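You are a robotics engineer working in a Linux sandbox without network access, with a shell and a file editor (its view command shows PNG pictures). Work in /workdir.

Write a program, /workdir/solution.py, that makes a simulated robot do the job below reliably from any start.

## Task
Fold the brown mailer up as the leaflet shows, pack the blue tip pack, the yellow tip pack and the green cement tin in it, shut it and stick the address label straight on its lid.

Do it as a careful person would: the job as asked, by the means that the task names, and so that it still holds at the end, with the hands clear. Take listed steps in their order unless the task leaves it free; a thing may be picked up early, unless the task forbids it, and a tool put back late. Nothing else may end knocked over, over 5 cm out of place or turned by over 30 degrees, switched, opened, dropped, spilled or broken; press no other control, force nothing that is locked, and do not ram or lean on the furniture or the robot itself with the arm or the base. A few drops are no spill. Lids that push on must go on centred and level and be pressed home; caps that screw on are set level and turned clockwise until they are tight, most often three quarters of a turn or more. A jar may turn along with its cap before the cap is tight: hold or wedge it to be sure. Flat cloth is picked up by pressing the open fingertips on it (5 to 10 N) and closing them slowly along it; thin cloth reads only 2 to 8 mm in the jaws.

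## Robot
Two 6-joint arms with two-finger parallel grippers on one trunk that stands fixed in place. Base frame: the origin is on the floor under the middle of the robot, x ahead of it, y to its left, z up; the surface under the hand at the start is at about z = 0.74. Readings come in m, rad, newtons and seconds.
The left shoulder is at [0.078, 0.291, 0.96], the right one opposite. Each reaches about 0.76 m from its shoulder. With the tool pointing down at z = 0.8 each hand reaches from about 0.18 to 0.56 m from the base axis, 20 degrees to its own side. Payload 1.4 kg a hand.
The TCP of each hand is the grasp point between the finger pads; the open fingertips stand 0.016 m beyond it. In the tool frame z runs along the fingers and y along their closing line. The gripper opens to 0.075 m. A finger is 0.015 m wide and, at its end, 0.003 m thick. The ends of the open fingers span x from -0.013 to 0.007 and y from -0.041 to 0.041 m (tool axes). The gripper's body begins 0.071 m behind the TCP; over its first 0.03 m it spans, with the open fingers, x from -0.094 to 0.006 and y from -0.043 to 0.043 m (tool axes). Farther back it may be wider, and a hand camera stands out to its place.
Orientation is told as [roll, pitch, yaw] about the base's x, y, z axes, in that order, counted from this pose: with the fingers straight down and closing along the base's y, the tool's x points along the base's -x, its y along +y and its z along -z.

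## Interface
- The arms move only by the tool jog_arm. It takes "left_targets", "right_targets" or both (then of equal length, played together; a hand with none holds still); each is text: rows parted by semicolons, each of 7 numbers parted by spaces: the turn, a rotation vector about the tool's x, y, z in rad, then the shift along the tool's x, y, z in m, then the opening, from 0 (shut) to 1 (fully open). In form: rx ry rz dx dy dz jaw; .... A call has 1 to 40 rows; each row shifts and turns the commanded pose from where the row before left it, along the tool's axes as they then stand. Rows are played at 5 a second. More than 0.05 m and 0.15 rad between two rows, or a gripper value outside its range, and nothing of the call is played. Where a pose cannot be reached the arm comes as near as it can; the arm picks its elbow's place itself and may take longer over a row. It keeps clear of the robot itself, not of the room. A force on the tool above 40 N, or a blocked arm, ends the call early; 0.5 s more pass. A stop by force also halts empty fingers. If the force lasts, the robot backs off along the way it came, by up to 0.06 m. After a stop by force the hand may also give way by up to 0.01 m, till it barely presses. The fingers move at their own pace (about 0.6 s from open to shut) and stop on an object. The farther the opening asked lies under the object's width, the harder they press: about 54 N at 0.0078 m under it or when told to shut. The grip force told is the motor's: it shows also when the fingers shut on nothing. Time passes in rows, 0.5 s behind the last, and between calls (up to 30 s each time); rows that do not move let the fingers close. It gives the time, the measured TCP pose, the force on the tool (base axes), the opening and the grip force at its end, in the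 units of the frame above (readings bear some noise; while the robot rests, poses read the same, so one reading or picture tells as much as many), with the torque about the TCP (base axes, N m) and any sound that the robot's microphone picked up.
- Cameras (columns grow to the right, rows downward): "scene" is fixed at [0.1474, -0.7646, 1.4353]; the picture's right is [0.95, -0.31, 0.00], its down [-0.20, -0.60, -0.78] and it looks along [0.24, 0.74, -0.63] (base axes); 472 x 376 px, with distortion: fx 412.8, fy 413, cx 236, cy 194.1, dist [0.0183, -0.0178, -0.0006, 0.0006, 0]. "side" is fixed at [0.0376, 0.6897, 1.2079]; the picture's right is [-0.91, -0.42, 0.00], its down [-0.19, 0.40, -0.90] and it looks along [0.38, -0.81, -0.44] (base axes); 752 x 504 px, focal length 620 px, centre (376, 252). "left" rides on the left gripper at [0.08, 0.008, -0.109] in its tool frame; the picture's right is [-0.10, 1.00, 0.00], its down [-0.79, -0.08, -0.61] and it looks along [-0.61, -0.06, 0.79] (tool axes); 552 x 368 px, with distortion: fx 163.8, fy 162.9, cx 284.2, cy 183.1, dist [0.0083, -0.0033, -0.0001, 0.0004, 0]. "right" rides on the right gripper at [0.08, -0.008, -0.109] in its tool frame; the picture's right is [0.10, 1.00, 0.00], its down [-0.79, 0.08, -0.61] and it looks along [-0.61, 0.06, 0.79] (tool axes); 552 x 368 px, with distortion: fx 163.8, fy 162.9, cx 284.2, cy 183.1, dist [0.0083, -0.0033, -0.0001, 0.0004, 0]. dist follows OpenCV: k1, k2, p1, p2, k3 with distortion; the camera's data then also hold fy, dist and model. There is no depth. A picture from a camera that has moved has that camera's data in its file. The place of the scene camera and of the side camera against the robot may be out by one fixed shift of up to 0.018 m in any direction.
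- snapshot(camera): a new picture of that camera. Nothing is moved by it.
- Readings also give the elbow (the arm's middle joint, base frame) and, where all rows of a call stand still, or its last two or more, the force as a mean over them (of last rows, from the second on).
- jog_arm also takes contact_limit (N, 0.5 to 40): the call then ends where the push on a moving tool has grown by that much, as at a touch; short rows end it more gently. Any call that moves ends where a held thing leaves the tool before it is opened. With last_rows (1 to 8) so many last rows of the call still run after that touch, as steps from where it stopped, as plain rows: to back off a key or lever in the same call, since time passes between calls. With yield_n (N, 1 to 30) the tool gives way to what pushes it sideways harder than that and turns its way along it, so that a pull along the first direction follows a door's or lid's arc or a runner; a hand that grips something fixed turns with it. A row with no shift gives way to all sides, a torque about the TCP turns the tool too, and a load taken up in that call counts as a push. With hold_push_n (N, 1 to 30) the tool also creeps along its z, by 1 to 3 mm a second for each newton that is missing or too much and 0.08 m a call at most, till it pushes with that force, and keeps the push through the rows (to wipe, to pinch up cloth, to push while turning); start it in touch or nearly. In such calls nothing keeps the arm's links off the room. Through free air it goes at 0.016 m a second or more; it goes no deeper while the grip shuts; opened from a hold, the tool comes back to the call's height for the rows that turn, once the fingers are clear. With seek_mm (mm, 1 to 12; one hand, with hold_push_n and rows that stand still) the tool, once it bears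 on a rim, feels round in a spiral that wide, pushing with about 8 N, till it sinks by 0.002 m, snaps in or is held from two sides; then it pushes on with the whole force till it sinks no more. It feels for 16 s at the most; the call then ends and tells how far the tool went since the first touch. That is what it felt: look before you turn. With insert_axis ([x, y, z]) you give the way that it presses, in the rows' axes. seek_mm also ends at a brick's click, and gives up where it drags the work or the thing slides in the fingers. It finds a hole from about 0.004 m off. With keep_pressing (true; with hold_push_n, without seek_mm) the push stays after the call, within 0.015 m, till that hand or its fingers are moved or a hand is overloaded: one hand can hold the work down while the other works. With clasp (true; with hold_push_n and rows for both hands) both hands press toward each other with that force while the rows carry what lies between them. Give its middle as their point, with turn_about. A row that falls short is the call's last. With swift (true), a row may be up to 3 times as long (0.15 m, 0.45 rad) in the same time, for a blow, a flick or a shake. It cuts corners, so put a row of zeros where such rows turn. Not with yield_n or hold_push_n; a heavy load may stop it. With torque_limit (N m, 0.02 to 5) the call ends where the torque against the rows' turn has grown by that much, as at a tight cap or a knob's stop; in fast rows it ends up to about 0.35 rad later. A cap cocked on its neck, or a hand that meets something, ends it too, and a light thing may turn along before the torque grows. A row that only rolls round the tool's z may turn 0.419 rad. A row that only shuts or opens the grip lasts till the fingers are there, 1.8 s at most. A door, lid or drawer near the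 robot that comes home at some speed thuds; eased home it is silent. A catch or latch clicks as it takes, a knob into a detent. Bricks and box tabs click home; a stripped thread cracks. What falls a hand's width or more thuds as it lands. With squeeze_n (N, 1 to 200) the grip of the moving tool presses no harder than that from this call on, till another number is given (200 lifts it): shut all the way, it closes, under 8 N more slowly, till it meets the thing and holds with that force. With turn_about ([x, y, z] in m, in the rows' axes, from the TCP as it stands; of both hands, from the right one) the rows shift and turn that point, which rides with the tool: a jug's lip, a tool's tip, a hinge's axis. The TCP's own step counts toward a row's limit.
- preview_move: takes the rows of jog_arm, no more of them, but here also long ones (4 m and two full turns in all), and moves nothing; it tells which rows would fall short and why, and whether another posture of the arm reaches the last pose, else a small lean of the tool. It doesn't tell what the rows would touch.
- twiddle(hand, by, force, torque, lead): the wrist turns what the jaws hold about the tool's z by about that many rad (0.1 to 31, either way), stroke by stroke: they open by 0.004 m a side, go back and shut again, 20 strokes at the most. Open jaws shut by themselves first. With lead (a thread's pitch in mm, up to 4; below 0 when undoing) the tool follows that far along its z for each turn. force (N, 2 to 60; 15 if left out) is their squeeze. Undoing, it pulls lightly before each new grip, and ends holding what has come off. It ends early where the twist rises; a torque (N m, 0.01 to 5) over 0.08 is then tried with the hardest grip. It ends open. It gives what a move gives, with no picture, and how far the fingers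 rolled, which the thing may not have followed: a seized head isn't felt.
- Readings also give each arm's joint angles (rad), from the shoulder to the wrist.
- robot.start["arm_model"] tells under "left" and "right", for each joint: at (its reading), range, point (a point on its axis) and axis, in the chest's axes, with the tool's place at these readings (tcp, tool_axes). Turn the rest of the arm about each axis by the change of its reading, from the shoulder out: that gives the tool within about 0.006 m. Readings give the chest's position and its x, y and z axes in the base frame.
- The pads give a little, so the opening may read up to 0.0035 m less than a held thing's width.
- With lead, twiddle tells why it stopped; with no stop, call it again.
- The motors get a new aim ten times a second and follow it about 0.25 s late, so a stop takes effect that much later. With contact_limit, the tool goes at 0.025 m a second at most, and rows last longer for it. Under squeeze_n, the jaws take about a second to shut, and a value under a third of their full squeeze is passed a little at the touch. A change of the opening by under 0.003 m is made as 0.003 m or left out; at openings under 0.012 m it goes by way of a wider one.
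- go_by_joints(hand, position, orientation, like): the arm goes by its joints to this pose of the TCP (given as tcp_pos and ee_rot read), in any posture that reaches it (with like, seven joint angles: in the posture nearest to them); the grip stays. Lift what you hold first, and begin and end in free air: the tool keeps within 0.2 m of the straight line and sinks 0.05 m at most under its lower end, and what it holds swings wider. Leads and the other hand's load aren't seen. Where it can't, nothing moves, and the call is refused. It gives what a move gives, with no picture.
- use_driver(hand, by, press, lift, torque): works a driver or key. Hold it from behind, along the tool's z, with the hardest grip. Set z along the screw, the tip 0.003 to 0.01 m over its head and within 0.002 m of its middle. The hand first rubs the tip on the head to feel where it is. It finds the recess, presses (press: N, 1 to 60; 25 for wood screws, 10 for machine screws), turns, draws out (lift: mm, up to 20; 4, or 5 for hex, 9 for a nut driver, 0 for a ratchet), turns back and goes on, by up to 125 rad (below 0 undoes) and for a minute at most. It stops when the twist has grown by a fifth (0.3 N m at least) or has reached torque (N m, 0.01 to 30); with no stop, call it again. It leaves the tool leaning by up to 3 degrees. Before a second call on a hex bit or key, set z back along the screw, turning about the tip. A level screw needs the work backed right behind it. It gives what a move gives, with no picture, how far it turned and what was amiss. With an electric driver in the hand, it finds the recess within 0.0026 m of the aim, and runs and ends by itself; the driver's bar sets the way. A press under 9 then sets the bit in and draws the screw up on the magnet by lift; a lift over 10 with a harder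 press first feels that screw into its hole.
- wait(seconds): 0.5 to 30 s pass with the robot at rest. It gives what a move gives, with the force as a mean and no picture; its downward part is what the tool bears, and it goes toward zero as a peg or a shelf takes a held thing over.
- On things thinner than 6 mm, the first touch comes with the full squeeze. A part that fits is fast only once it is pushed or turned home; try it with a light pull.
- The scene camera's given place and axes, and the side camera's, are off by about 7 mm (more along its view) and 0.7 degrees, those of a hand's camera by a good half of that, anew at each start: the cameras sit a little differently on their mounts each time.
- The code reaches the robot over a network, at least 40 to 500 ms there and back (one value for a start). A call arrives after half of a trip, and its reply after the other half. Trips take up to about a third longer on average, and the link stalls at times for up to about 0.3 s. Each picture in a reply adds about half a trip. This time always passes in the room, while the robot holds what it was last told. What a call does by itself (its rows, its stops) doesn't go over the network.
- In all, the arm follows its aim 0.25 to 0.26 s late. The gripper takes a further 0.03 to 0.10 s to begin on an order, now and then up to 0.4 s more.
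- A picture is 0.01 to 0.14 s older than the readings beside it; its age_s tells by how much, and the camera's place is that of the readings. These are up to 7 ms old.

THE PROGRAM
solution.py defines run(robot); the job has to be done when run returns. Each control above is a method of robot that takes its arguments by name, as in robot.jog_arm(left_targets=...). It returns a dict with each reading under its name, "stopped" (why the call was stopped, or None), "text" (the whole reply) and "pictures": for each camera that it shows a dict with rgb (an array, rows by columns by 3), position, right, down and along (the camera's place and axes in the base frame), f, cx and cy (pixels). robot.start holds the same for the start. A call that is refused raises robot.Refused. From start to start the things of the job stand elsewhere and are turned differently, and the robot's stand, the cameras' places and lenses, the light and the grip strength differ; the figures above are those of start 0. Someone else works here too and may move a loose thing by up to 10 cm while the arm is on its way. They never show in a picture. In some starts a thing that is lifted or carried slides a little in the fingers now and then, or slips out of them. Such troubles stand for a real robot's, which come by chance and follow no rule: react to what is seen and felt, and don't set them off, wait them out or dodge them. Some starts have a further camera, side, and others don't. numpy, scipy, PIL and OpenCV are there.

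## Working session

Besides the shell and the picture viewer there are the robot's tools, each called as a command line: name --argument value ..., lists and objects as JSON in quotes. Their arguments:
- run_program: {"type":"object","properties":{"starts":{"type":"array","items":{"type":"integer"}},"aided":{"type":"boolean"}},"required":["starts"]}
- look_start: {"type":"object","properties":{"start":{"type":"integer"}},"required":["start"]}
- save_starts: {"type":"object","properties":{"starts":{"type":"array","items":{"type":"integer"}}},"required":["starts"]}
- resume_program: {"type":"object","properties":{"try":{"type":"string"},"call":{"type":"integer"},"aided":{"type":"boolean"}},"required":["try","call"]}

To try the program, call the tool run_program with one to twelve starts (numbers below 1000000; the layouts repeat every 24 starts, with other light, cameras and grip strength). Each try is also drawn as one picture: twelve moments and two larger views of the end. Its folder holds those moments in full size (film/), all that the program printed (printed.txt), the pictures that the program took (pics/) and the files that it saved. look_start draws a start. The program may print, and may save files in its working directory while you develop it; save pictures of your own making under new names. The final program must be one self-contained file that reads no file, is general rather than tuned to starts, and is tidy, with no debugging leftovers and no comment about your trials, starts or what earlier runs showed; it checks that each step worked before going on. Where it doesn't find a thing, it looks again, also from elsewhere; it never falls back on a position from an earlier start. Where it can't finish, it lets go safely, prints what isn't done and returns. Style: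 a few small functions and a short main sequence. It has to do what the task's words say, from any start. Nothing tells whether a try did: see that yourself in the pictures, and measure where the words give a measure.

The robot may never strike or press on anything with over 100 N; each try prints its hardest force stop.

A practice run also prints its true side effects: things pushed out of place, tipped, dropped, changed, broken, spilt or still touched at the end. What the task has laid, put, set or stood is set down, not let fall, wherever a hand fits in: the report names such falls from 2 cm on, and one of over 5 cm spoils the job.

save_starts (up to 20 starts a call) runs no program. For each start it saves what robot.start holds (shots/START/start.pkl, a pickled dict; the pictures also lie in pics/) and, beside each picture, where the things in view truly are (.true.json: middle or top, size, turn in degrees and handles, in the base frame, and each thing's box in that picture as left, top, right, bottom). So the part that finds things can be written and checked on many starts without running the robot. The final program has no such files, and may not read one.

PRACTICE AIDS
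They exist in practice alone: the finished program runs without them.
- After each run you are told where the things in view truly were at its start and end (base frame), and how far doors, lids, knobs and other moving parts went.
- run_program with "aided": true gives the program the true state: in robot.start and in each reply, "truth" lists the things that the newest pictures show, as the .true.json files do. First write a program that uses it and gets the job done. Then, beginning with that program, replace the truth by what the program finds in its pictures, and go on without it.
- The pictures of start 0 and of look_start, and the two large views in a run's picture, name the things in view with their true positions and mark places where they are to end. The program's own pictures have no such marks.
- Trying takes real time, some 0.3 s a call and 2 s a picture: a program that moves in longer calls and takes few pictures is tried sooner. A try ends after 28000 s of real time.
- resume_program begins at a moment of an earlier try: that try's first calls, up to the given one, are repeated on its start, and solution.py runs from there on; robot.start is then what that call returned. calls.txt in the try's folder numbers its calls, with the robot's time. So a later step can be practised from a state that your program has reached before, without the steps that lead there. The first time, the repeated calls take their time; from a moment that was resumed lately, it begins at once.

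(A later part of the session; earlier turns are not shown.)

```bash
cd /workdir && cat src/d_see.py src/e_watch.py
```

```text
# ---------------------------------------------------------------- pictures

CREASES = list(PANELS)[1:]
FINGER_RIM = np.array([(.005, .0584, -.041), (.005, .0539, -.031), (.005, .0494, -.021), (.005, .0454, -.011), (.005, .0436, 0),
                       (.005, .0422, .008), (.005, .0409, .016), (.005, .0379, .016), (-.007, .0379, .016),
                       (-.0135, .0379, .008), (-.0205, .0379, 0), (-.0297, .0379, -.011)])


def flap(name):
    """A panel and all that hang on it."""
    return [name] + [part for child, panel in PANELS.items() if panel.parent == name for part in flap(child)]


def rim_samples():
    """Points along the edges of all panels: the panel, the point, the outward normal, and whether the edge is a cut one."""
    found = []
    for k, panel in enumerate(PANELS.values()):
        for a, b, normal in zip(panel.outline, np.roll(panel.outline, -1, 0), panel.normals):
            count = int((norm(b - a) - .004) / .005)
            for point in a + np.outer((np.arange(count) + 1) / (count + 1), b - a):
                cut = all(other.beside(point + normal * .001) > 0 for other in PANELS.values())
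                notch = abs(point[0]) < .014 and point[1] < -.12
                tab = abs(point[0]) > .249 and .017 < abs(point[1]) < .042
                if not notch:
                    found.append((k, point + tab * normal * .002, normal, cut))
    return [np.array(column) for column in zip(*found)]


RIM_PANEL, RIM_POINT, RIM_NORMAL, RIM_CUT = rim_samples()
MOVED_BY = np.array([[name in flap(hinge) for hinge in CREASES] for name in PANELS])


class Solid:
    """The mailer's panels as they stand in the room."""

    def __init__(self, pose, angles):
        frames = fold(angles).values()
        self.turns = pose[0] @ np.array([R for R, _ in frames])
        self.shifts = np.array([t for _, t in frames]) @ pose[0].T + pose[1]

    def depths(self, origin, rays, face=0):
        """How far each ray goes till it meets the middle of the card, or with face -1 or 1 its outer or inner face."""
        nearest = np.full(len(rays), np.inf)
        for panel, R, t in zip(PANELS.values(), self.turns, self.shifts):
            corners = (panel.outline + Z * face * CARD / 2) @ R.T + t - origin
            height = corners[0] @ R[:, 2]
            hit = np.flatnonzero((np.cross(corners, np.roll(corners, -1, 0)) * height @ rays.T).min(0) > 0)
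            nearest[hit] = np.minimum(nearest[hit], height / (rays[hit] @ R[:, 2]))
        return nearest

    def leverage(self, panels, points, pulls):
        """How far points of panels go along their pulls for a degree of each crease."""
        hinges = apply(self.turns, [p.hinge for p in PANELS.values()]) + self.shifts
        spins = apply(self.turns, [p.axis for p in PANELS.values()])
        return rad(dot(spins[1:], np.cross(points[:, None] - hinges[1:], pulls[:, None]))) * MOVED_BY[panels]


def balanced(rgb):
    """The picture with its grey things made neutral."""
    rgb = rgb.astype(np.float32)
    few = rgb[::4, ::4].reshape(-1, 3) + 1
    share = few / few.mean(1, keepdims=True)
    return rgb / np.median(share[(np.ptp(share, axis=1) < .24) & (few.max(1) < 245)], 0).astype(np.float32)


def sample(image, pixels):
    """Bilinear values at pixels [rows, columns, 2]; nan outside the picture."""
    return cv2.remap(image, pixels.astype(np.float32), None, cv2.INTER_LINEAR, borderValue=(np.nan,) * 4)


class View:
    """A picture and its camera. error is the part of the estimate that places the camera."""

    def __init__(self, name, picture, error, arm=None, q=None, effort=0):
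        self.name, self.error, self.arm, self.q, self.effort = name, error, arm, q, effort
        self.given = np.array(picture['position']), exp(log(np.c_[picture['right'], picture['down'], picture['along']]))
        self.lens = np.array([[picture['f'], 0, picture['cx']], [0, picture.get('fy', picture['f']), picture['cy']], [0, 0, 1]])
        self.dist, self.f = np.array(picture.get('dist', np.zeros(5)), float), picture['f']
        self.rgb = balanced(picture['rgb'])
        self.grey = self.rgb.mean(2)
        self.red = self.rgb[..., 0] - self.rgb[..., 2]
        self.brown = cv2.GaussianBlur(self.red / (3 * self.grey + 1), (0, 0), .7)
        self.wobble = np.repeat([.0006, .0025], 3) * (1 + 3 * np.any(effort) if arm else .3)
        self.jitter = np.zeros(6)
        self.locate()

    def locate(self):
        """Places the camera by the present estimate."""
        position, R = self.given
        if self.arm:
            (read, T0), (tcp, T) = self.arm.chain(self.q)[:2], self.arm.true(self.q, self.effort)[:2]
            position, R = tcp + T @ ((position - read) @ T0 + self.error[12:15]), T @ exp(self.error[15:]) @ T0.T @ R
        else:
            position, R = position + self.error[:3], exp(self.error[3:]) @ R
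        self.position, self.R = position + self.jitter[:3], exp(self.jitter[3:]) @ R

    def sensitivity(self):
        """The camera's shift and turn for a change in each of its errors."""
        columns, position, R = [], self.position, self.R
        for change in np.eye(len(self.error)) * 1e-5:
            self.error += change
            self.locate()
            self.error -= change
            columns.append(np.r_[self.position - position, log(self.R @ R.T)] / 1e-5)
        self.locate()
        return np.array(columns).T

    def project(self, points):
        """Pixels of points; those behind the camera land far outside the picture."""
        seen = (points - self.position) @ self.R
        x, y = (seen[..., k] / np.maximum(seen[..., 2], 1e-4) for k in (0, 1))
        (k1, k2, p1, p2, k3), r = self.dist, np.minimum(x * x + y * y, 5 if self.arm else 1)
        gain = 1 + r * (k1 + r * (k2 + r * k3))
        bent = np.stack([x * gain + 2 * p1 * x * y + p2 * (r + 2 * x * x), y * gain + p1 * (r + 2 * y * y) + 2 * p2 * x * y], -1)
        return np.where(seen[..., 2:] > .02, bent * self.lens.diagonal()[:2] + self.lens[:2, 2], -1e4)

    def mask(self, centres, radii):
        """Marks what the robot's spheres and its stand hide, and sorts a grid of rays into card and not card."""
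        step = round(self.grey.shape[1] / 140)
        pixels = np.stack(np.meshgrid(*(np.arange(0, n, step) for n in self.grey.shape[::-1])), -1)
        rays = unit(np.c_[cv2.undistortPoints(pixels.reshape(-1, 1, 2).astype(float), self.lens, self.dist)[:, 0],
                          np.ones(pixels.size // 2)])
        seen = (centres - self.position) @ self.R
        far = norm(seen, axis=1)
        cone = np.sqrt(np.maximum(1 - ((radii + .003) / far) ** 2, 0)) + (far < radii + .02)
        ahead, _, sink = self.R @ rays.T * [[1], [1], [-1]]
        stand = (sink > 0) & ((.162 - self.position[0]) * sink > (self.position[2] - .84) * ahead) & bool(self.arm)
        hidden = ((rays @ unit(seen).T > cone).any(1) | stand).reshape(pixels.shape[:2]).astype(np.float32)
        hidden = cv2.warpAffine(hidden, np.eye(2, 3) * step, self.grey.shape[::-1]) > .3
        self.open = np.where(hidden | ((self.grey < 42) & (self.brown < .09)), np.nan, 1).astype(np.float32)
        votes = np.nan_to_num(np.clip((self.brown - .075) / .02, -1, 1) * self.open)[::step, ::step].ravel()
        self.rays, self.votes = rays[votes != 0], votes[votes != 0]

    def overlap(self, solid):
        """How much more card than background the picture shows where the mailer should be."""
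        return self.votes[solid.depths(self.position, self.rays @ self.R.T) < np.inf].sum()

    def rim(self, solid):
        """The mailer's edges that stand against the background: panels, points, and the outward way across the ray."""
        R = solid.turns[RIM_PANEL]
        points, normals, faces = apply(R, RIM_POINT) + solid.shifts[RIM_PANEL], apply(R, RIM_NORMAL), R[..., 2]
        rays = points - self.position
        out = unit(np.cross(np.cross(faces, normals), rays))
        out *= np.sign(dot(out, normals))[:, None]
        outmost = faces * (np.sign(dot(out, faces)) * CARD / 2)[:, None]
        points = points + outmost * np.where(RIM_CUT & (dot(normals, rays) < 0), -.45, 1)[:, None]
        reach = 4 * norm(rays, axis=1)[:, None] / self.f
        keep = np.isfinite(sample(self.open, self.project(points + out * [-reach, reach]))).all(0) & (abs(dot(out, normals)) > .12)
        for gap, face in (.0005, -1), (.0005, 1), (.003, 0), (reach, 0):
            keep &= solid.depths(self.position, rays + outmost + out * gap, face) == np.inf
        return RIM_PANEL[keep], points[keep], out[keep]

    def across(self, points, out):
        """Pixels of edge points, the edge's outward normals in the picture, and pixels per metre along them."""
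        pixels = self.project(points)
        moved = np.stack([self.project(points + 1e-5 * way) - pixels for way in np.eye(3)], 1) / 1e-5
        along = np.einsum('ni,nij->nj', np.cross(out, points - self.position), moved)
        normals = unit(along[:, ::-1] * [1, -1])
        pulls = apply(moved, normals)
        sign = np.sign(dot(pulls, out))[:, None]
        return pixels, normals * sign, pulls * sign

    def card_edges(self, pixels, normals, reach):
        """For each normal, the nearest offset within reach at which brown turns to grey; nan where there is none."""
        offsets = np.arange(-int(reach.max()) - 4, int(reach.max()) + 4.6, .5)
        brown, red, free = np.moveaxis(sample(np.dstack([self.brown, self.red, self.open]),
                                              pixels[:, None] + normals[:, None] * offsets[:, None]), -1, 0)
        i = np.arange(8, len(offsets) - 9)
        inside, outside = (brown[:, i - 8] + brown[:, i - 6]) / 2, (brown[:, i + 8] + brown[:, i + 6]) / 2
        middle = (red[:, i - 6] + red[:, i + 6]) / 2
        before, after = red[:, i] - middle, red[:, i + 1] - middle
        found = offsets[i] + .5 * before / np.maximum(before - after, 1e-6) + .225
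        good = (before > 0) & (after <= 0) & (inside > .1) & (inside < .3) & (outside < inside - .07) & (outside < .09)
        good &= (free[:, i + 8] * free[:, i - 6] == 1) & (abs(found) < reach[:, None])
        return np.where(good.any(1), found[np.arange(len(found)), np.where(good, abs(found), 99).argmin(1)], np.nan)

    def strength(self, name):
        """How much each pixel looks like the rim of a thing."""
        r, g, b = np.moveaxis(self.rgb / (3 * self.grey[..., None] + 30), -1, 0)
        if name == LABEL:
            return np.log(self.rgb[..., 2] + 10) * self.open
        hue = {'blue': b - (r + g) / 2 - .03, 'yellow': np.minimum(2 * g - r - b, r - b) - .025, 'green': g - np.maximum(r, b) - .02}
        return np.clip(hue[name.split()[0]] / .12, 0, 1) * self.open

    def contrast(self, image, corners, width):
        """How much stronger an image is just inside the outline of a convex body than just outside it."""
        pixels = self.project(corners)
        if pixels.min() < -2000:
            return 0
        hull = cv2.convexHull(pixels.astype(np.float32))[:, 0]
        sides = np.roll(hull, -1, 0) - hull
        along = hull + sides * np.linspace(.05, .95, 12)[:, None, None]
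        normals = unit(sides[:, ::-1] * [1, -1]) * max(width * self.f / norm(corners[0] - self.position), .8)
        return np.nansum((sample(image, along - normals) - sample(image, along + normals)) * norm(sides, axis=1))

    def finger_shift(self):
        """How far the open fingers show from where the camera's mount puts them, in tool axes."""
        tcp, T = self.arm.true(self.q)[:2]
        ends = np.concatenate([np.stack([FINGER_RIM[:-1], FINGER_RIM[1:]], 1), np.stack([FINGER_RIM[1:], FINGER_RIM[:-1]], 1) * [1, -1, 1]])
        ends = np.repeat(ends, 3, 0) @ T.T + tcp
        points = ends[:, 0] + (ends[:, 1] - ends[:, 0]) * np.resize([.2, .5, .8], len(ends))[:, None]
        out, shift = np.cross(points - self.position, ends[:, 1] - ends[:, 0]), np.zeros(3)
        for reach in 12, 8, 4, 2, 2:
            pixels, normals, pulls = self.across(points + shift, out)
            offsets = np.arange(-reach - 3, reach + 3.1, .25)
            grey = sample(self.grey, pixels[:, None] + normals[:, None] * offsets[:, None])
            i = np.arange(8, len(offsets) - 8)
            rise = np.where(grey[:, i - 8] < 85, grey[:, i + 2] - grey[:, i - 2], 0) * np.exp(-(offsets[i] / reach / 2) ** 2)
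            best = i[rise.argmax(1)]
            ramp = np.take_along_axis(grey, best[:, None] + np.arange(-6, 7), 1)
            contrast = ramp[:, -1] - ramp[:, 0]
            gaps = offsets[best] + (6.5 - np.clip((ramp - ramp[:, :1]) / np.maximum(contrast, 1)[:, None], 0, 1).sum(1)) / 4
            clear = contrast > 25
            shift += robust_fit(pulls[clear], gaps[clear], np.ones(clear.sum()), reach / 4, np.eye(3) * 1e4, np.zeros(3))[0]
        return shift @ T


def robust_fit(J, gaps, weights, scale, information, pull):
    """The step that closes most gaps, against a prior that asks for pull; also its information and the gaps left."""
    step = np.zeros(len(pull))
    for _ in range(5):
        weighed = J.T * (weights / (1 + ((gaps - J @ step) / scale) ** 2))
        step = np.linalg.solve(weighed @ J + information, weighed @ gaps + information @ pull)
    return step, weighed @ J + information, gaps - J @ step


def climb(score, start, strides, rounds):
    """A pattern search for a higher score, with strides that halve from round to round."""
    best, top = np.array(start, float), score(np.array(start, float))
    for moves in (np.vstack([np.diag(strides), -np.diag(strides)]) / 2 ** k for k in range(rounds)):
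        for _ in range(8):
            scores = [score(best + move) for move in moves]
            if max(scores) <= top:
                break
            best, top = best + moves[np.argmax(scores)], max(scores)
    return best, top


def matched(name, views, parts, guess, scales, width):
    """The parameters near a guess with which the corners of a thing's parts(parameters) suit the pictures best, and how well."""
    images = [view.strength(name) for view in views]
    return climb(lambda p: sum(view.contrast(image, part, width) for part in parts(p) for view, image in zip(views, images)),
                 guess, np.array(scales) * width, 4)


# ---------------------------------------------------------------- keeping track

SLOTS = {'left': slice(0, 18), 'right': slice(18, 36), 'scene': slice(36, 42), 'side': slice(42, 48)}
POSE, BENDS = slice(48, 51), slice(51, 67)
ARM_DOUBT = np.r_[rad([.35, .35, .4, 2.5, 1.3, 1.2]), .01, .003, .003, rad([.1, .3, .1]), [.004] * 3, rad([.3] * 3)]
ARM_BIAS = np.eye(18)[10] * rad(-.85)
CAMERA_DOUBT = np.r_[[.015] * 3, rad([.8] * 3)]


def placed(x, y, yaw):
    return turn(Z, yaw), np.array([x, y, TABLE])


def separation(a, b):
    return norm((a - b) * [1, 1, rad(.17)], axis=-1)


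class Watcher(Mover):
    """Keeps one estimate, with its covariance, of the errors of arms and cameras and of the mailer's place and creases."""

    def __init__(self, robot):
        super().__init__(robot)
        self.state, self.things, self.locked, self.depth = np.zeros(BENDS.stop), {}, {}, .69
        self.arms = {hand: Arm(robot.start['arm_model'][hand], np.array(robot.start['chest position']), self.state[SLOTS[hand]])
                     for hand in HANDS}
        self.fixed = [name for name in ('scene', 'side') if name in robot.start['pictures']]
        self.forget()
        self.resume(*HANDS)

    def forget(self):
        """Sets the estimate back to a flat blank somewhere in front of the robot."""
        self.angles = dict.fromkeys(CREASES, 0.)
        self.state[:] = np.r_[ARM_BIAS, ARM_BIAS, np.zeros(12), .4, 0, -90, np.zeros(len(CREASES))]
        self.cov = np.diag(np.r_[ARM_DOUBT, ARM_DOUBT, CAMERA_DOUBT, CAMERA_DOUBT, .02, .02, 4, np.ones(len(CREASES))] ** 2)

    @property
    def pose(self):
        return placed(*self.state[POSE])

    def blocks(self):
        """What the hands must keep off: the things found, and all that stands behind the work and beyond the feeder."""
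        if LABEL not in self.things:
            return {'unknown': Block(np.array([.6, 0, TABLE]), 0, (.9, 2, .17))}
        label = self.things[LABEL]
        return {**self.things, 'feeder': feeder_under(label), 'leaflet': Block(np.array([self.depth + .2, -.4, TABLE]), 0, (.4, 1.3, .7)),
                'tools': Block(np.array([.6, label.centre[1] - .55, TABLE]), 0, (.9, .8, .18))}

    def view(self, name):
        """A new picture of a camera."""
        picture, rider = self.robot.snapshot(camera=name)['pictures'][name], ()
        if name in HANDS:
            force, spot = self.pose[0] @ self.felt(name).force, self.goal[name].spot
            rider = self.arms[name], self.joints(name), self.arms[name].effort(self.joints(name), force, spot) * self.goal[name].force.any()
        view = View(name, picture, self.state[SLOTS[name]], *rider)
        view.mask(*map(np.concatenate, zip(*(self.arms[h].balls(self.joints(h), self.width(h)) for h in HANDS))))
        return view

    def rows(self, view, solid):
        """The rim points of a view, and how they move across the rim with the state and with the camera's jitter."""
        panels, points, out = view.rim(solid)
        pixels, normals, pulls = view.across(points, out)
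        by_state, by_jitter = np.zeros((len(points), len(self.state))), -np.c_[pulls, np.cross(points - view.position, pulls)]
        by_state[:, SLOTS[view.name]] = by_jitter @ view.errors
        by_state[:, POSE] = np.c_[pulls[:, :2], rad(np.cross(points - self.pose[1], pulls)[:, 2])]
        by_state[:, BENDS] = solid.leverage(panels, points, pulls)
        return pixels, normals, norm(pulls, axis=1), by_state, by_jitter

    def refine(self, views, reaches=(2, 1, .5, .2, 0)):
        """Draws the estimate to the card's edges in the pictures. Gives the share of the edges that it has met."""
        self.state[BENDS] = [self.angles[name] for name in CREASES]
        prior, n = self.state.copy(), len(self.state)
        information = block_diag(np.linalg.inv(self.cov), *(np.diag(view.wobble ** -2) for view in views))
        for view in views:
            view.errors = view.sensitivity()
        for reach in reaches:
            solid, parts = Solid(self.pose, self.angles), []
            for k, view in enumerate(views):
                pixels, normals, zoom, by_state, by_jitter = self.rows(view, solid)
                if len(pixels):
                    noise = np.hypot(.35, .0005 * zoom)
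                    window = np.clip(reach * np.sqrt(dot(by_state @ self.cov, by_state)), 1.5 + 2 * noise, 30)
                    parts.append((np.c_[by_state, np.kron(np.eye(len(views))[k], by_jitter)], view.card_edges(pixels, normals, window),
                                  np.minimum(zoom / 1000, 1) / 3 / np.maximum(noise, window / 8) ** 2, np.maximum(noise, window / 4), noise))
            if not parts:
                return 0
            J, gaps, weights, scales, noise = map(np.concatenate, zip(*parts))
            met = np.isfinite(gaps)
            step, known, left = robust_fit(J[met], gaps[met], weights[met], scales[met], information,
                                           np.r_[prior - self.state, -np.ravel([view.jitter for view in views])])
            self.state += step[:n]
            self.angles.update(zip(CREASES, self.state[BENDS]))
            for view, change in zip(views, step[n:].reshape(-1, 6)):
                view.jitter += change
                view.locate()
        self.cov = np.linalg.inv(known)[:n, :n]
        self.trace('count', len(gaps))
        return (abs(left) < 2.5 * noise[met]).sum() / max(len(gaps), 30)

    def unsettle(self, shift, spin, **bends):
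        """Forgets the creases' old doubts, and allows for a slide of the mailer."""
        self.cov[BENDS], self.cov[:, BENDS] = 0, 0
        self.angles.update(self.locked)
        bends.update(dict.fromkeys(self.locked, .3))
        self.cov[BENDS, BENDS] = np.diag([bends.get(name, np.clip(abs(self.angles[name]) / 4, .7, 2.5)) ** 2 for name in CREASES])
        self.cov[POSE, POSE] += np.diag([shift, shift, spin]) ** 2

    def overlap(self, views, place=None, **angles):
        solid = Solid(self.pose if place is None else placed(*place), {**self.angles, **angles})
        return sum(view.overlap(solid) for view in views)

    def sight_fingers(self, views):
        """Places a hand's camera against its own open fingers, as these pictures show them."""
        view = views[0]
        tcp, T = view.arm.true(view.q)[:2]
        H = np.zeros((3, len(self.state)))
        H[:, SLOTS[view.name]][:, 12:] = -np.c_[np.eye(3), np.cross(np.eye(3), (tcp - view.position) @ T).T]
        gain = self.cov @ H.T @ np.linalg.inv(H @ self.cov @ H.T + np.eye(3) * .0006 ** 2)
        self.state += gain @ np.median([view.finger_shift() for view in views], 0)
        self.cov -= gain @ H @ self.cov
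        for view in views:
            view.locate()

    def scan(self, views, spans):
        """Sets each of some creases to the angle within its span that suits the pictures best."""
        for name, span in spans.items():
            marks, expected = steps(*span, 5), self.angles[name]
            scores = [self.overlap(views, **{name: a}) - 2 * np.sqrt(abs(a - expected)) for a in (expected, *marks)]
            self.angles[name] = (expected, *marks)[np.argmax(scores)]

    def search(self, views, spins=(-20, 0, 20)):
        """Finds the mailer anew, around the place where it was thought to be."""
        seeds = self.state[POSE] + list(product((-.07, 0, .07), (-.07, 0, .07), spins))
        seeds = sorted(seeds, key=partial(self.overlap, views))[-3:]
        place = max((climb(partial(self.overlap, views), seed, [.03, .03, 10], 4) for seed in seeds), key=lambda found: found[1])[0]
        self.state[POSE] = place
        self.unsettle(.006, 2)

    def look(self, *names, spans=None):
        """Brings the estimate up to date with new pictures; if they do not fit, with all fixed cameras and then by a search.
        Gives how far the mailer was from its expected place."""
        prior, found = deepcopy((self.state, self.cov, self.angles)), []
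        for effort in range(3):
            self.state[:], self.cov, self.angles = deepcopy(prior)
            if effort < 2:
                views = [self.view(name) for name in dict.fromkeys([*names, *self.fixed * effort])]
            else:
                self.search(views)
            self.scan(views, spans or {})
            self.unsettle(.004, 1.5, **dict.fromkeys(spans or {}, 5))
            found.append((self.refine(views), deepcopy((self.state, self.cov, self.angles))))
            if found[-1][0] > .65:
                break
        met, estimate = max(found, key=lambda fit: fit[0])
        self.state[:], self.cov, self.angles = estimate if met > .4 else prior
        if met < .7:
            self.state[:POSE.start], self.cov = prior[0][:POSE.start], prior[1]
        self.trace('look', views, met)
        if met <= .4:
            raise Failed('the mailer is not to be made out')
        return separation(self.state[POSE], prior[0][POSE])

    def spot(self, name, views, within=1.):
        """A thing's rough place, from the pictures laid out on a level plane through it; None if it does not show.
        The smaller within is, the more closely it has to be at its last known place."""
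        thing, cell = Block(Z * (TABLE + (FEEDER[2] if name == LABEL else SIZES[name][2] * .7)), 0, (*SIZES[name][:2], 1)), .003
        xs, ys = np.arange(.1 if name == LABEL else self.edge - .01, .9, cell), np.arange(*(-.65, -.05) if name == LABEL else (-.25, .6), cell)
        ground = xs[:, None, None] * U + ys[:, None] * V + thing.centre
        layers = np.array([sample(view.strength(name), view.project(ground)) for view in views])
        seen = np.isfinite(layers).sum(0)
        plan = np.nansum(layers, 0) / np.maximum(seen, 1)
        plan = np.where(seen > 0, plan, np.median(plan[seen > 0]) if seen.any() else 0).astype(np.float32)
        patch = np.arange(-35, 36)[:, None, None] * cell * U + np.arange(-35, 36)[:, None] * cell * V + thing.centre
        found, odds = [], 0
        if name in self.things:
            away = norm((ground - self.things[name].centre)[..., :2], axis=-1)
            odds = .08 * np.exp(-(away / .015) ** 2) - .25 * (away / within) ** 2
        for yaw in range(-140, -39, 5) if name == LABEL else [0] if name == TIN else range(0, 180, 10):
            gap = thing._replace(yaw=yaw).gaps(patch)
            rim, rest = abs(gap + .002) < .005, ((gap > .012) & (gap < .022)) | ((gap < -.014) & (name != TIN))
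            if name == LABEL:
                rim, rest = gap < 0, (gap > .003) & (feeder_under(thing._replace(yaw=yaw)).gaps(patch - Z * .03) < 0)
            scores = cv2.filter2D(plan, -1, (rim / rim.sum() - rest / rest.sum()).astype(np.float32)) + odds
            i, j = np.unravel_index(scores.argmax(), scores.shape)
            found.append((scores[i, j], xs[i], ys[j], yaw))
        score, *place = max(found)
        self.trace('spot', name, score)
        return place if score > (.35 if name == LABEL else .15) else None

    def find(self, name, views, near=None):
        """Finds a thing in the pictures; a view from near by has the last word on its place."""
        place = self.spot(name, views, .15) or name != LABEL and self.spot(name, views)
        if not place:
            raise Failed(f'the {name} is not to be seen')
        thing = Block(Z * (TABLE + (FEEDER[2] if name == LABEL else SIZES[name][2] / 2)), 0, SIZES[name])
        for width, chosen in (.005, views), (.0025, views), (.0015, [near] if near else views):
            place = matched(name, chosen, lambda p: [thing.moved(*p).corners()], place, [1, 1, 1000 * (name != TIN)], width)[0]
        self.things[name] = thing.moved(*place)
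        self.trace('found', name)
```

```bash
cd /workdir && cat src/f_hand.py src/g_place.py
```

```text
# ---------------------------------------------------------------- handling

SURVEY = [(.38, .12, .91, 15, -25, 0), (.43, .16, .87, 35, -35, 30), (.49, .06, .88, 18, 0, 40), (.36, -.04, .87, 10, 0, 90),
          (.33, .07, .88, 0, 0, -30), (.4, .03, .87, 8, 0, -90), (.47, -.06, .87, 30, 10, -40), (.36, .05, .87, 38, 30, -20)]
LOOKOUTS = [(.36, .3, .95, 35, 0, 0), (.25, .25, .95, 0, 0, 60), (.45, .2, .97, 50, 20, 0)]
LENS, FOCUS = np.array([.08, 0, -.109]), np.array([.01, 0, .1])
Load = namedtuple('Load', 'grip low high')


def pointing(out, tilt, roll):
    """Tool axes with the fingers tilted from straight down toward a level direction; unrolled, the camera is behind them."""
    return axes(out * np.sin(rad(tilt)) - Z * np.cos(rad(tilt)), -out) @ turn(Z, roll)


class Handler(Watcher):
    """Moves that all steps share."""
    keeper = None

    def hover(self, hand, x, y, z, tilt, swing=0, roll=0, jaw=OPEN):
        """Travels to a place given for the left hand, or to its mirror image for the right one."""
        (R, t), arm = self.pose, self.arms[hand]
        place = np.array([x, y * arm.side, z])
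        out = turn(Z, swing * arm.side) @ unit((place - arm.foot) * [1, 1, 0])
        self.travel(hand, Aim(place, pointing(out, tilt, roll * arm.side), jaw).moved(R.T, -R.T @ t))

    def leave(self, hand):
        """Takes a pressing hand off its work."""
        if self.goal[hand].force.any():
            slack = self.aim(hand).but(force=NONE)
            self.move(**{hand: [slack, slack.by(Z * .01), slack.by(unit(Z - slack.R[:, 2]) * .05)]})

    def park(self, *hands):
        """Puts hands up on their own sides."""
        for hand in hands:
            self.leave(hand)
            if norm(self.goal[hand].tcp - [.3, .3 * self.arms[hand].side, .97]) > .03:
                self.hover(hand, .3, .3, .97, 17, jaw=self.goal[hand].jaw)

    def approach(self, hand, aim, look=True):
        """Travels to an aim, once the other hand has made room for it, and sees that the mailer is still there."""
        other = OTHER[hand]
        there = self.arms[hand].balls(self.solve(hand, [aim])[0][0], aim.jaw)
        busy = self.goal[other].force.any() or self.goal[other].jaw == 0
        if not busy and gap_between(there, self.arms[other].balls(self.joints(other), OPEN)) < .04:
            self.park(other)
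        self.leave(hand)
        self.travel(hand, aim)
        if look and self.look(hand) > .018:
            raise Failed('the mailer has moved')

    def touch_down(self, hand, aim, push=6, look=True):
        """Comes down gently on an aim, and presses."""
        self.approach(hand, aim.by(Z * .045), look)
        self.move(**{hand: [aim.by(Z * h, force=NONE) for h in (.008, .004, .001, -.001)] + [aim.but(force=aim.force * Z)]}, push=push)

    def grasped(self, hand, low=.0008, high=.005):
        self.trace('pinch', hand)
        if not low < self.width(hand) < high:
            raise Failed(f'the {hand} hand missed its grip')

    def pinch(self, hand, aim, way=None, high=.005):
        """Comes in along the fingers, or from another way, and shuts them on card."""
        aim = aim.on(TIP).but(force=NONE, jaw=.03)
        self.approach(hand, aim.by(-aim.R[:, 2] * .055 if way is None else way))
        self.move(**{hand: [aim, aim.but(jaw=0)]}, step=.012, squeeze=200)
        self.grasped(hand, high=high)
        if norm(self.felt(hand).p - aim.p) > .016:
            raise Failed(f'the {hand} hand has run into the card')

    def let_go(self, hand, jaw=.03, back=.055, up=0.):
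        aim = self.felt(hand).on(TIP).but(force=NONE)
        self.move(**{hand: [aim, aim.but(jaw=jaw), aim.by(Z * up - aim.R[:, 2] * back, jaw=jaw)]})

    def steady(self, hand):
        """Sees that a hand that holds the mailer has not slipped off it."""
        self.trace('steady', hand)
        if self.felt(hand).p[2] < self.aim(hand).p[2] - .01:
            raise Failed(f'the {hand} hand has slipped off')

    def carries(self, hand):
        """Whether a hand still has the thing that it took."""
        if hand in self.loads and not self.loads[hand].low < self.width(hand) < self.loads[hand].high:
            self.unload(hand)
        return hand in self.loads

    def unload(self, hand):
        del self.loads[hand]
        self.arms[hand].load = np.zeros((0, 4))

    def back_off(self):
        """Frees the hands from whatever they touch but do not carry, and parks them. One that keeps the mailer in shape stays."""
        hands = [hand for hand in HANDS if hand != self.keeper]
        for hand in sorted(hands, key=self.holding):
            with suppress(Failed):
                if self.carries(hand):
                    self.move(**{hand: self.felt(hand).by(Z * .04, force=NONE)})
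                elif self.felt(hand).tcp[2] < .21:
                    self.let_go(hand, np.clip(self.width(hand) + .01, .025, OPEN))
        for hand in sorted(hands, key=lambda hand: -self.felt(hand).tcp[2]):
            with suppress(Failed):
                self.park(hand)

    def put_back(self):
        """Sets what the hands still carry down where they took it."""
        self.keeper = None
        for hand in filter(self.carries, HANDS):
            grip = self.loads[hand].grip.moved(self.pose[0].T, -self.pose[0].T @ self.pose[1])
            with suppress(Failed):
                self.approach(hand, grip.by(Z * .05), look=False)
                self.move(**{hand: grip}, step=.008)
                self.unload(hand)
        self.back_off()

    def stands(self, hand, spots, brace=NONE, height=CARD):
        """Ways for a hand to press the mailer down with both fingertips, each as hard as the soft arm may."""
        arm, (R, t) = self.arms[hand], self.pose
        costs, aims = [], []
        for (cost, spot), tilt, swing, flip in product(spots, (12, 28, 42), range(-120, 121, 30), (0, 180)):
            out = turn(Z, swing) @ unit(((t - arm.foot) @ R + [*spot, 0]) * [1, 1, 0])
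            costs.append(cost)
            aims.append(Aim([*spot, height], pointing(out, tilt, flip), .03, brace - 25 * Z, TOE if flip else HEEL))
        q = self.solve(hand, aims)[0]
        forces = np.maximum((25 - 1.5 * self.attempt) * np.minimum(*(bearable(arm.effort(q, R @ f - 25 * Z)) for f in (NONE, 1.3 * brace))), 13)
        slacks = arm.slack(self.solve(hand, [aim.by(Z * .05) for aim in aims])[0])
        return [(cost + (25 - f) / 40, [aim.but(force=brace - f * Z)])
                for cost, aim, f, slack in zip(costs, aims, forces, slacks) if slack > -.05]

    def team(self, hand, options, states, touch, spots, brace=NONE):
        """Picks one of the options for a hand's work, and has the other hand hold the mailer down for it."""
        other = OTHER[hand]
        work = self.rank(hand, options, states, touch, keep=40)
        stands = self.stands(other, spots, brace)
        held = self.aim(other).but(force=brace + self.aim(other).force * Z)
        if self.holding(other):
            stands += [(cost - .25, [held]) for cost, spot in spots if norm(held.p[:2] - spot) < .015]
        choice, stand = self.pair(work, self.rank(other, stands, states, keep=400))
        if stands[stand][1][0] is not held:
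            self.leave(hand)
            self.touch_down(other, stands[stand][1][0])
        return choice

    def pick(self, hand, options, states, touch, later=None):
        """Picks one of the options for a hand's work next to the other hand, which may go to a later aim meanwhile."""
        beside = [self.aim(OTHER[hand])] + [later or self.aim(OTHER[hand])] * (len(options[0][1]) - 1)
        other = self.rank(OTHER[hand], [(0, beside)], [{}], least=-np.inf)[0]._replace(grade=1.1)
        return self.pair(self.rank(hand, options, states, touch, keep=40), [other])[0]

    def watch(self, hand, point, normal):
        """Brings a hand's camera near to a face, as squarely as the hand can get at it."""
        arm, (R, t) = self.arms[hand], self.pose
        out, options = unit((point + (t - arm.foot) @ R) * [1, 1, 0]), []
        for tilt, swing, roll in product((5, 15, 25, 35, 45), (-30, 0, 30), range(-120, 121, 30)):
            aim = Aim(point, pointing(turn(Z, swing) @ out, tilt, roll), OPEN, point=FOCUS)
            options.append((1 + unit(aim.R @ (FOCUS - LENS)) @ normal, [aim]))
        self.approach(hand, options[self.pick(hand, options, [{}], [])][1][0], look=False)

    def check(self, name, expected, least, **spans):
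        """Looks whether a crease that has just been bent has stayed so."""
        self.angles[name] = expected
        self.look(*HANDS, 'scene', spans={**spans, name: (0, expected + 20)})
        if self.angles[name] < least:
            raise Failed(f'the {name} has not stayed up')

    def persist(self, step, *creases, tries=4):
        """Runs a step. If it fails, the hands back off, look at the creases in question and try again."""
        for self.attempt in range(tries):
            try:
                return step()
            except Failed as trouble:
                if self.attempt == tries - 1:
                    raise
                print(f'Trying again, as {trouble}.')
            self.back_off()
            for _ in range(2):
                with suppress(Failed):
                    self.look(*HANDS, *self.fixed, spans={name: (0, 90 if name == 'lid' else 110) for name in creases if name not in self.locked})

    def calibrate(self):
        """Finds the flat blank, and learns the errors of arms and cameras from pictures of it."""
        self.forget()
        views = [self.view(name) for name in (*HANDS, *self.fixed)]
        self.search(views, range(-180, 180, 30))
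        self.state[POSE][2] = (self.state[POSE][2] + 270) % 360 - 270
        self.unsettle(.02, 4)
        for hand in HANDS:
            self.park(OTHER[hand])
            for place in SURVEY:
                self.hover(hand, *place)
                views.append(self.view(hand))
            self.sight_fingers([view for view in views if view.name == hand])
        self.park('right')
        met = self.refine(views, (2, 1.5, 1, .5, .25, .1, 0, 0))
        self.trace('look', views, met)
        if met < .8:
            raise Failed('the flat mailer is not to be made out')

    def locate(self, name):
        """Finds a thing with all cameras, if need be from other places."""
        hand = 'right' if name == LABEL else 'left'
        for place in LOOKOUTS:
            with suppress(Failed):
                return self.find(name, [self.view(camera) for camera in (hand, *self.fixed)])
            self.hover(hand, *place)
        self.find(name, [self.view(hand)])

    def sight(self, hand, name, closely=True):
        """Looks at a thing from near by, and sees that it is still where it was."""
        before, view = self.things[name], self.view(hand)
        self.find(name, [view, self.view('scene')], view if closely else None)
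        if norm(self.things[name].centre - before.centre) > .02:
            raise Failed(f'the {name} has moved')

    def place_of(self, name):
        """A thing's middle and turn in the mailer's frame."""
        (R, t), thing = self.pose, self.things[name]
        return (thing.centre - t) @ R, thing.yaw - self.state[POSE][2]


# ---------------------------------------------------------------- making room

MIDWAY = np.array([.395, -.01, -90])
FLOOR = np.array([(u, v, 0) for u, v in product((-.04, 0, .04), np.arange(-.05, .28, .04))])
FINGER_ROOM = [('front', (.17, -.09, 0)), ('front', (.13, -.135, 0))] + [
    (f'{side} {name}', (s * u, v, z)) for side, s in SIDES.items() for name, u, v, z in
    [('outer', .275, -.015, 0), ('outer', .275, .015, 0), ('back ear', .173, .09, 0), ('back ear', .215, .095, .06), ('wing', .23, 0, .07)]]
HANDLES = [(0, 'outer', .135, 0), (0, 'back ear', .118, .09), (0, 'front ear', .118, -.09), (.2, 'base', .07, 0), (.25, 'back', .07, .09)]


def leaning(tilt, yaw=0):
    """Tool axes with the jaws level and the fingers pointing down and ahead."""
    return turn(Z, yaw) @ turn(U, tilt) @ axes(-Z, -V)


def slanting(yaw, pitch, flip):
    """Tool axes with one finger above the other, pointing ahead and down; flip tells the camera's side."""
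    return turn(Z, yaw) @ turn(U, -pitch) @ axes(V, U * flip)


def laid_at(places, points):
    """Points of the mailer when it lies at some places."""
    return np.concatenate([points @ R.T + t for R, t in starmap(placed, places)])


def lack(room, need):
    return max(1 - room / need, 0)


class Placer(Handler):
    def handles(self, name, goal, square):
        """Ways to slide an item to a place: with two fingertips on its top or, if it is too far for that, with one."""
        (centre, yaw), (R, t) = self.place_of(name), self.pose
        out, start, end = (p * [1, 1, 0] for p in (centre - (self.arms['left'].foot - t) @ R, centre, (goal - t) @ R))
        heading, spin = deg(np.arctan2(-out[0], out[1])), (-yaw % 180 - 90) * (square and name != TIN)
        top, pull = Z * SIZES[name][2] - .008 * unit(out), 2 * unit(end - start) - 5 * Z
        stations = [(k, start + (end - start) * k) for k in np.linspace(0, 1, int(norm(end - start) / .02) + 3)]
        for tilt, swing, share in product((5, 20, 35), (-30, -15, 0, 15, 30), (1, .5, 0)):
            yield tilt / 300 + abs(swing) / 200 + (1 - share) * abs(spin) / 200, [
                Aim(p + top, leaning(tilt - k * square * max(tilt - 25, 0), heading + swing + k * share * spin), .022, pull, HEEL)
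                for k, p in stations]
        top += Z * CARD - .004 * unit(out)
        for pitch, swing, flip in product((20, 28, 36), (-15, 0, 15), (-1, 1)):
            turns = [slanting(heading + swing, pitch + k * (60 - pitch), flip) for k, _ in stations]
            yield .4 + abs(swing) / 200 - pitch / 300, [Aim(p + top, R, .05, pull, finger=-np.sign(R[2, 1])) for (_, p), R in zip(stations, turns)]

    def best_handle(self, name, goal, square):
        return self.rank('left', list(self.handles(name, goal, square)), [{}], [name, 'leaflet'], least=-.06, keep=1)[0]

    def shift(self, name, goal, square=False):
        """Slides an item to a place; with square, it is turned to lie fore and aft."""
        best = self.best_handle(name, goal, square)
        self.trace('pair', best, best)
        self.approach('left', list(self.handles(name, goal, square))[best.index][1][0].by(Z * .045), look=False)
        self.sight('left', name, closely=False)
        start, *way = list(self.handles(name, goal, square))[best.index][1]
        self.move(left=[start.by(Z * h, force=NONE) for h in (.008, .004, .001)] + [start.but(force=-5 * Z), start, *way], step=.015, push=3)
        self.leave('left')
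        self.things[name] = self.things[name].moved(*goal[:2], self.things[name].yaw)
        self.locate(name)

    def carried_to(self, aim, place):
        """Aims that ride with the mailer from where it lies to a place."""
        R, t = self.pose
        return [aim.moved(R.T @ T, (s - t) @ R) for T, s in starmap(placed, np.linspace(self.state[POSE], place, 4))]

    def slide(self, place):
        """Drags the mailer to a place with the fingertips of both hands on its lid if it is shut, else on its flat parts."""
        flat, options = [name for name, (R, _) in fold(self.angles).items() if R[2, 2] > .997], {}
        for hand, s in SIDES.items():
            if 'lid' in self.locked:
                stands = self.stands(hand, [(0, (s * .072, v)) for v in (-.025, 0, .025)], height=LID)
            else:
                stands = self.stands(hand, [(cost, (s * u, v)) for cost, name, u, v in HANDLES if name in flat or f'{hand} {name}' in flat])
            options[hand] = [(cost, self.carried_to(aim.but(force=-7 * Z), place)[::3]) for cost, (aim,) in stands]
        chosen = self.pair(*(self.rank(hand, options[hand], [{}], ['lid'], keep=60) for hand in HANDS))
        aims = {hand: options[hand][k][1][0] for hand, k in zip(HANDS, chosen)}
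        for hand in HANDS:
            self.touch_down(hand, aims[hand], push=3)
        ways = {hand: self.carried_to(aim, place) for hand, aim in aims.items()}
        self.move(step=.01, push=3, **{hand: [b.but(force=b.force + 3 * unit(b.p - a.p)) for a, b in zip(way, way[1:])] + way[-1:]
                                       for hand, way in ways.items()})
        self.move(**{hand: way[-1].by((way[-1].p - self.felt(hand).p) * [1, 1, 0]) for hand, way in ways.items()})
        self.state[POSE] = place
        for hand in HANDS:
            self.leave(hand)
        self.unsettle(.006, 2)
        self.look(*HANDS, 'scene')

    def holds(self, hand):
        """Grips on a finished side wall or, before there is one, on an ear that stands on the flat back wall; each with its cost."""
        if not self.locked:
            return [(tilt / 250, Aim([SIDES[hand] * .095, .092, .028], leaning(tilt), force=-1.5 * Z)) for tilt in range(10, 31, 5)]
        return [(abs(tilt - 29) / 100 + 5 * abs(v + .01), Aim([SIDES[hand] * .095, v, .05], leaning(tilt)))
                for v, tilt in product((-.01, -.03), (29, 22, 15)) if hand + ' outer' in self.locked]

    def tow(self, place):
        """Draws the mailer to a place with one hand, if it can with the one that is ahead."""
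        ways = []
        for hand in filter(self.holds, HANDS):
            options = [(cost + .3 * ((self.state[POSE][1] > place[1]) != (hand == 'left')), [grip.by(-grip.R[:, 2] * .055, jaw=.03), grip])
                       for cost, grip in self.holds(hand)]
            with suppress(Failed):
                best = self.rank(hand, options, [{}], [*flap(hand + ' outer'), hand + ' front ear', hand + ' back ear'], 1, -.06)[0]
                ways.append((best.cost - best.grade, hand, options[best.index][1][1]))
        if not ways:
            raise Failed('neither hand can get at the mailer')
        _, hand, grip = min(ways)
        self.park(OTHER[hand])
        self.pinch(hand, grip, high=.016)
        self.move(**{hand: self.carried_to(grip, place)}, step=.01)
        self.state[POSE] = place
        self.let_go(hand, back=.08)
        self.unsettle(.006, 2)
        self.look(hand, 'scene')

    def bring(self, place):
        """Moves the mailer toward a place, by at most a moderate turn."""
        way = place - self.state[POSE]
        standing = 'lid' not in self.locked and min(self.angles['left outer'], self.angles['right outer']) > 20
        (self.tow if standing else self.slide)(self.state[POSE] + way / np.ceil(abs(way[2]) / 32 + .01))

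    def shape(self):
        """Points all over the mailer as it is folded now, and points where the fingers will still need room."""
        solid = Solid((np.eye(3), NONE), self.angles)
        rim = apply(solid.turns[RIM_PANEL], RIM_POINT) + solid.shifts[RIM_PANEL]
        floor = FLOOR[FLOOR[:, 1] < (1 if self.angles['back'] < 30 else .05)]
        return np.vstack([rim[::2], floor]), np.array([point for name, point in FINGER_ROOM if self.angles[name] < 30])

    def crowding(self, places, sheet, fingers):
        """What it costs to move the mailer through some places and to work on it at the last one; also the items in the way."""
        points = np.vstack([laid_at(places, sheet), laid_at(places[-1:], fingers)])
        room, feeder = {name: self.things[name].gaps(points).min() for name in ITEMS}, self.blocks()['feeder'].gaps(points)
        blocking = [name for name in ITEMS if room[name] < .003 and name not in self.stuck]
        cost = sum(.3 if name in blocking else .04 * lack(room[name], .015) + 40 * max(-room[name], 0) for name in ITEMS)
        cost += lack(feeder.min(), .01) + .5 * lack(feeder[-len(fingers):].min(), .045)
        cost += 20 * (max(points[:, 0].max() - self.depth, 0) + max(self.edge - .03 - points[:, 0].min(), 0))
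        return cost, blocking

    def plan(self, fuss, sheet, fingers):
        """Chooses the working place, and the places on the way there. Gives also the items that have to make way."""
        def awkward(home):
            room = laid_at([home], fingers)
            return (fuss * abs(home - MIDWAY) @ [1, 1, .005]
                    + 50 * (max(self.edge - room[:, 0].min(), 0) + max(room[:, 1].max() - self.brink, 0)))

        def swept(path):
            return np.vstack([np.linspace(a, b, 8) for a, b in zip([here, *path], path)])
        here, crowding = self.state[POSE].copy(), partial(self.crowding, sheet=sheet, fingers=fingers)
        homes = np.array(list(product(np.arange(.395, .466, .01), np.arange(-.12, .111, .01), range(-100, -79, 5))))
        homes = sorted(homes, key=lambda home: awkward(home) + crowding([home])[0])[:12]
        detours = list(product((-.03, 0, .03), (-.06, -.03, 0, .03), (-10, 0, 10)))
        paths = [path for home in homes for path in [[home]] + [[(here + home) / 2 + detour, home] for detour in detours]]
        path = min(paths, key=lambda path: awkward(path[-1]) + crowding(swept(path))[0] + .04 * len(path)
                   + .5 * separation(np.array([here, *path[:-1]]), np.array(path)).sum())
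        return path, swept(path), crowding(swept(path))[1]

    def refuges(self, name, needed, near, square=False):
        """The places near another one to which an item can be slid, clear of some points; the best comes first."""
        def cost(goal):
            way = [item.moved(*p) for p in np.linspace([*item.centre[:2], yaw], [*goal[:2], 0 if square else yaw], 6)[1:]]
            corners = way[-1].corners()
            return (norm(goal - near) + lack(way[-1].gaps(needed).min(), .015) + .3 * lack(way[-1].gaps(others).min(), .025)
                    + lack(min(block.gaps(np.vstack([lying, others])).min() for block in way) + .01, .012)
                    + 50 * (max(self.sill - corners[:, 0].min(), 0) + max(corners[:, 1].max() - self.brink, 0) + max(goal[0] - self.depth, 0)))
        item, lying = self.things[name], laid_at([self.state[POSE]], self.shape()[0])
        yaw = (item.yaw + 90) % 180 - 90
        others = np.vstack([thing.corners() for other, thing in self.things.items() if other != name])
        goals = near + [(dx, dy, 0) for dx, dy in product(np.arange(-.15, .151, .015), repeat=2)]
        costs = np.array([cost(goal) for goal in goals])
        return list(goals[costs.argsort()][:(costs < .7).sum()])

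    def survey(self):
        """Finds the things, and notes how far the table and the free room are known to reach."""
        sheet = laid_at([self.state[POSE]], self.shape()[0])
        self.edge = sheet[:, 0].min() - .03 * self.attempt
        for name in (LABEL, *ITEMS):
            self.locate(name)
        points = np.vstack([sheet, *(self.things[name].corners() for name in ITEMS)])
        self.edge, self.brink = points[:, 0].min() - .002, points[:, 1].max() + .02
        self.sill = max(self.edge, min(points[len(sheet):, 0].min(), self.state[POSE][0] - .11))    # The blank may overhang the table.
        self.depth = max(self.depth, sheet[:, 0].max())

    def lay_out(self, fuss=2.5):
        """Slides the mailer to a working place where both hands get at it, and the items out of its way.
        The more fuss, the more trouble is taken for the very best place."""
        self.stuck, self.fuss, (sheet, fingers) = set(), fuss, self.shape()
        for _ in range(10):
            path, places, blocking = self.plan(fuss, sheet, fingers)
            self.trace('plan', np.round(path, 3), blocking)
            self.home, needed = path[-1], np.vstack([laid_at(places[::-2], sheet), laid_at(path[-1:], fingers)])
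            goals = blocking and self.refuges(blocking[0], needed, self.things[blocking[0]].centre)
            if goals and norm(goals[0] - self.things[blocking[0]].centre) > .005:
                self.shift(blocking[0], goals[0])
            elif blocking:
                self.stuck.add(blocking[0])
            elif separation(self.state[POSE], self.home) > .012:
                self.bring(path[0])
            else:
                return
        raise Failed('there is no room for the mailer')

    def settle(self, play=.025):
        """Brings the mailer back if it is off its working place; after a mishap, the items are looked for again."""
        if self.locked:
            for _ in range(4):
                if separation(self.state[POSE], self.home) > play:
                    self.bring(self.home)
        elif self.attempt or separation(self.state[POSE], self.home) > play:
            for name in ITEMS:
                self.locate(name)
            if separation(self.state[POSE], self.home) > play or self.crowding([self.state[POSE]], *self.shape())[1]:
                self.lay_out(self.fuss)
```

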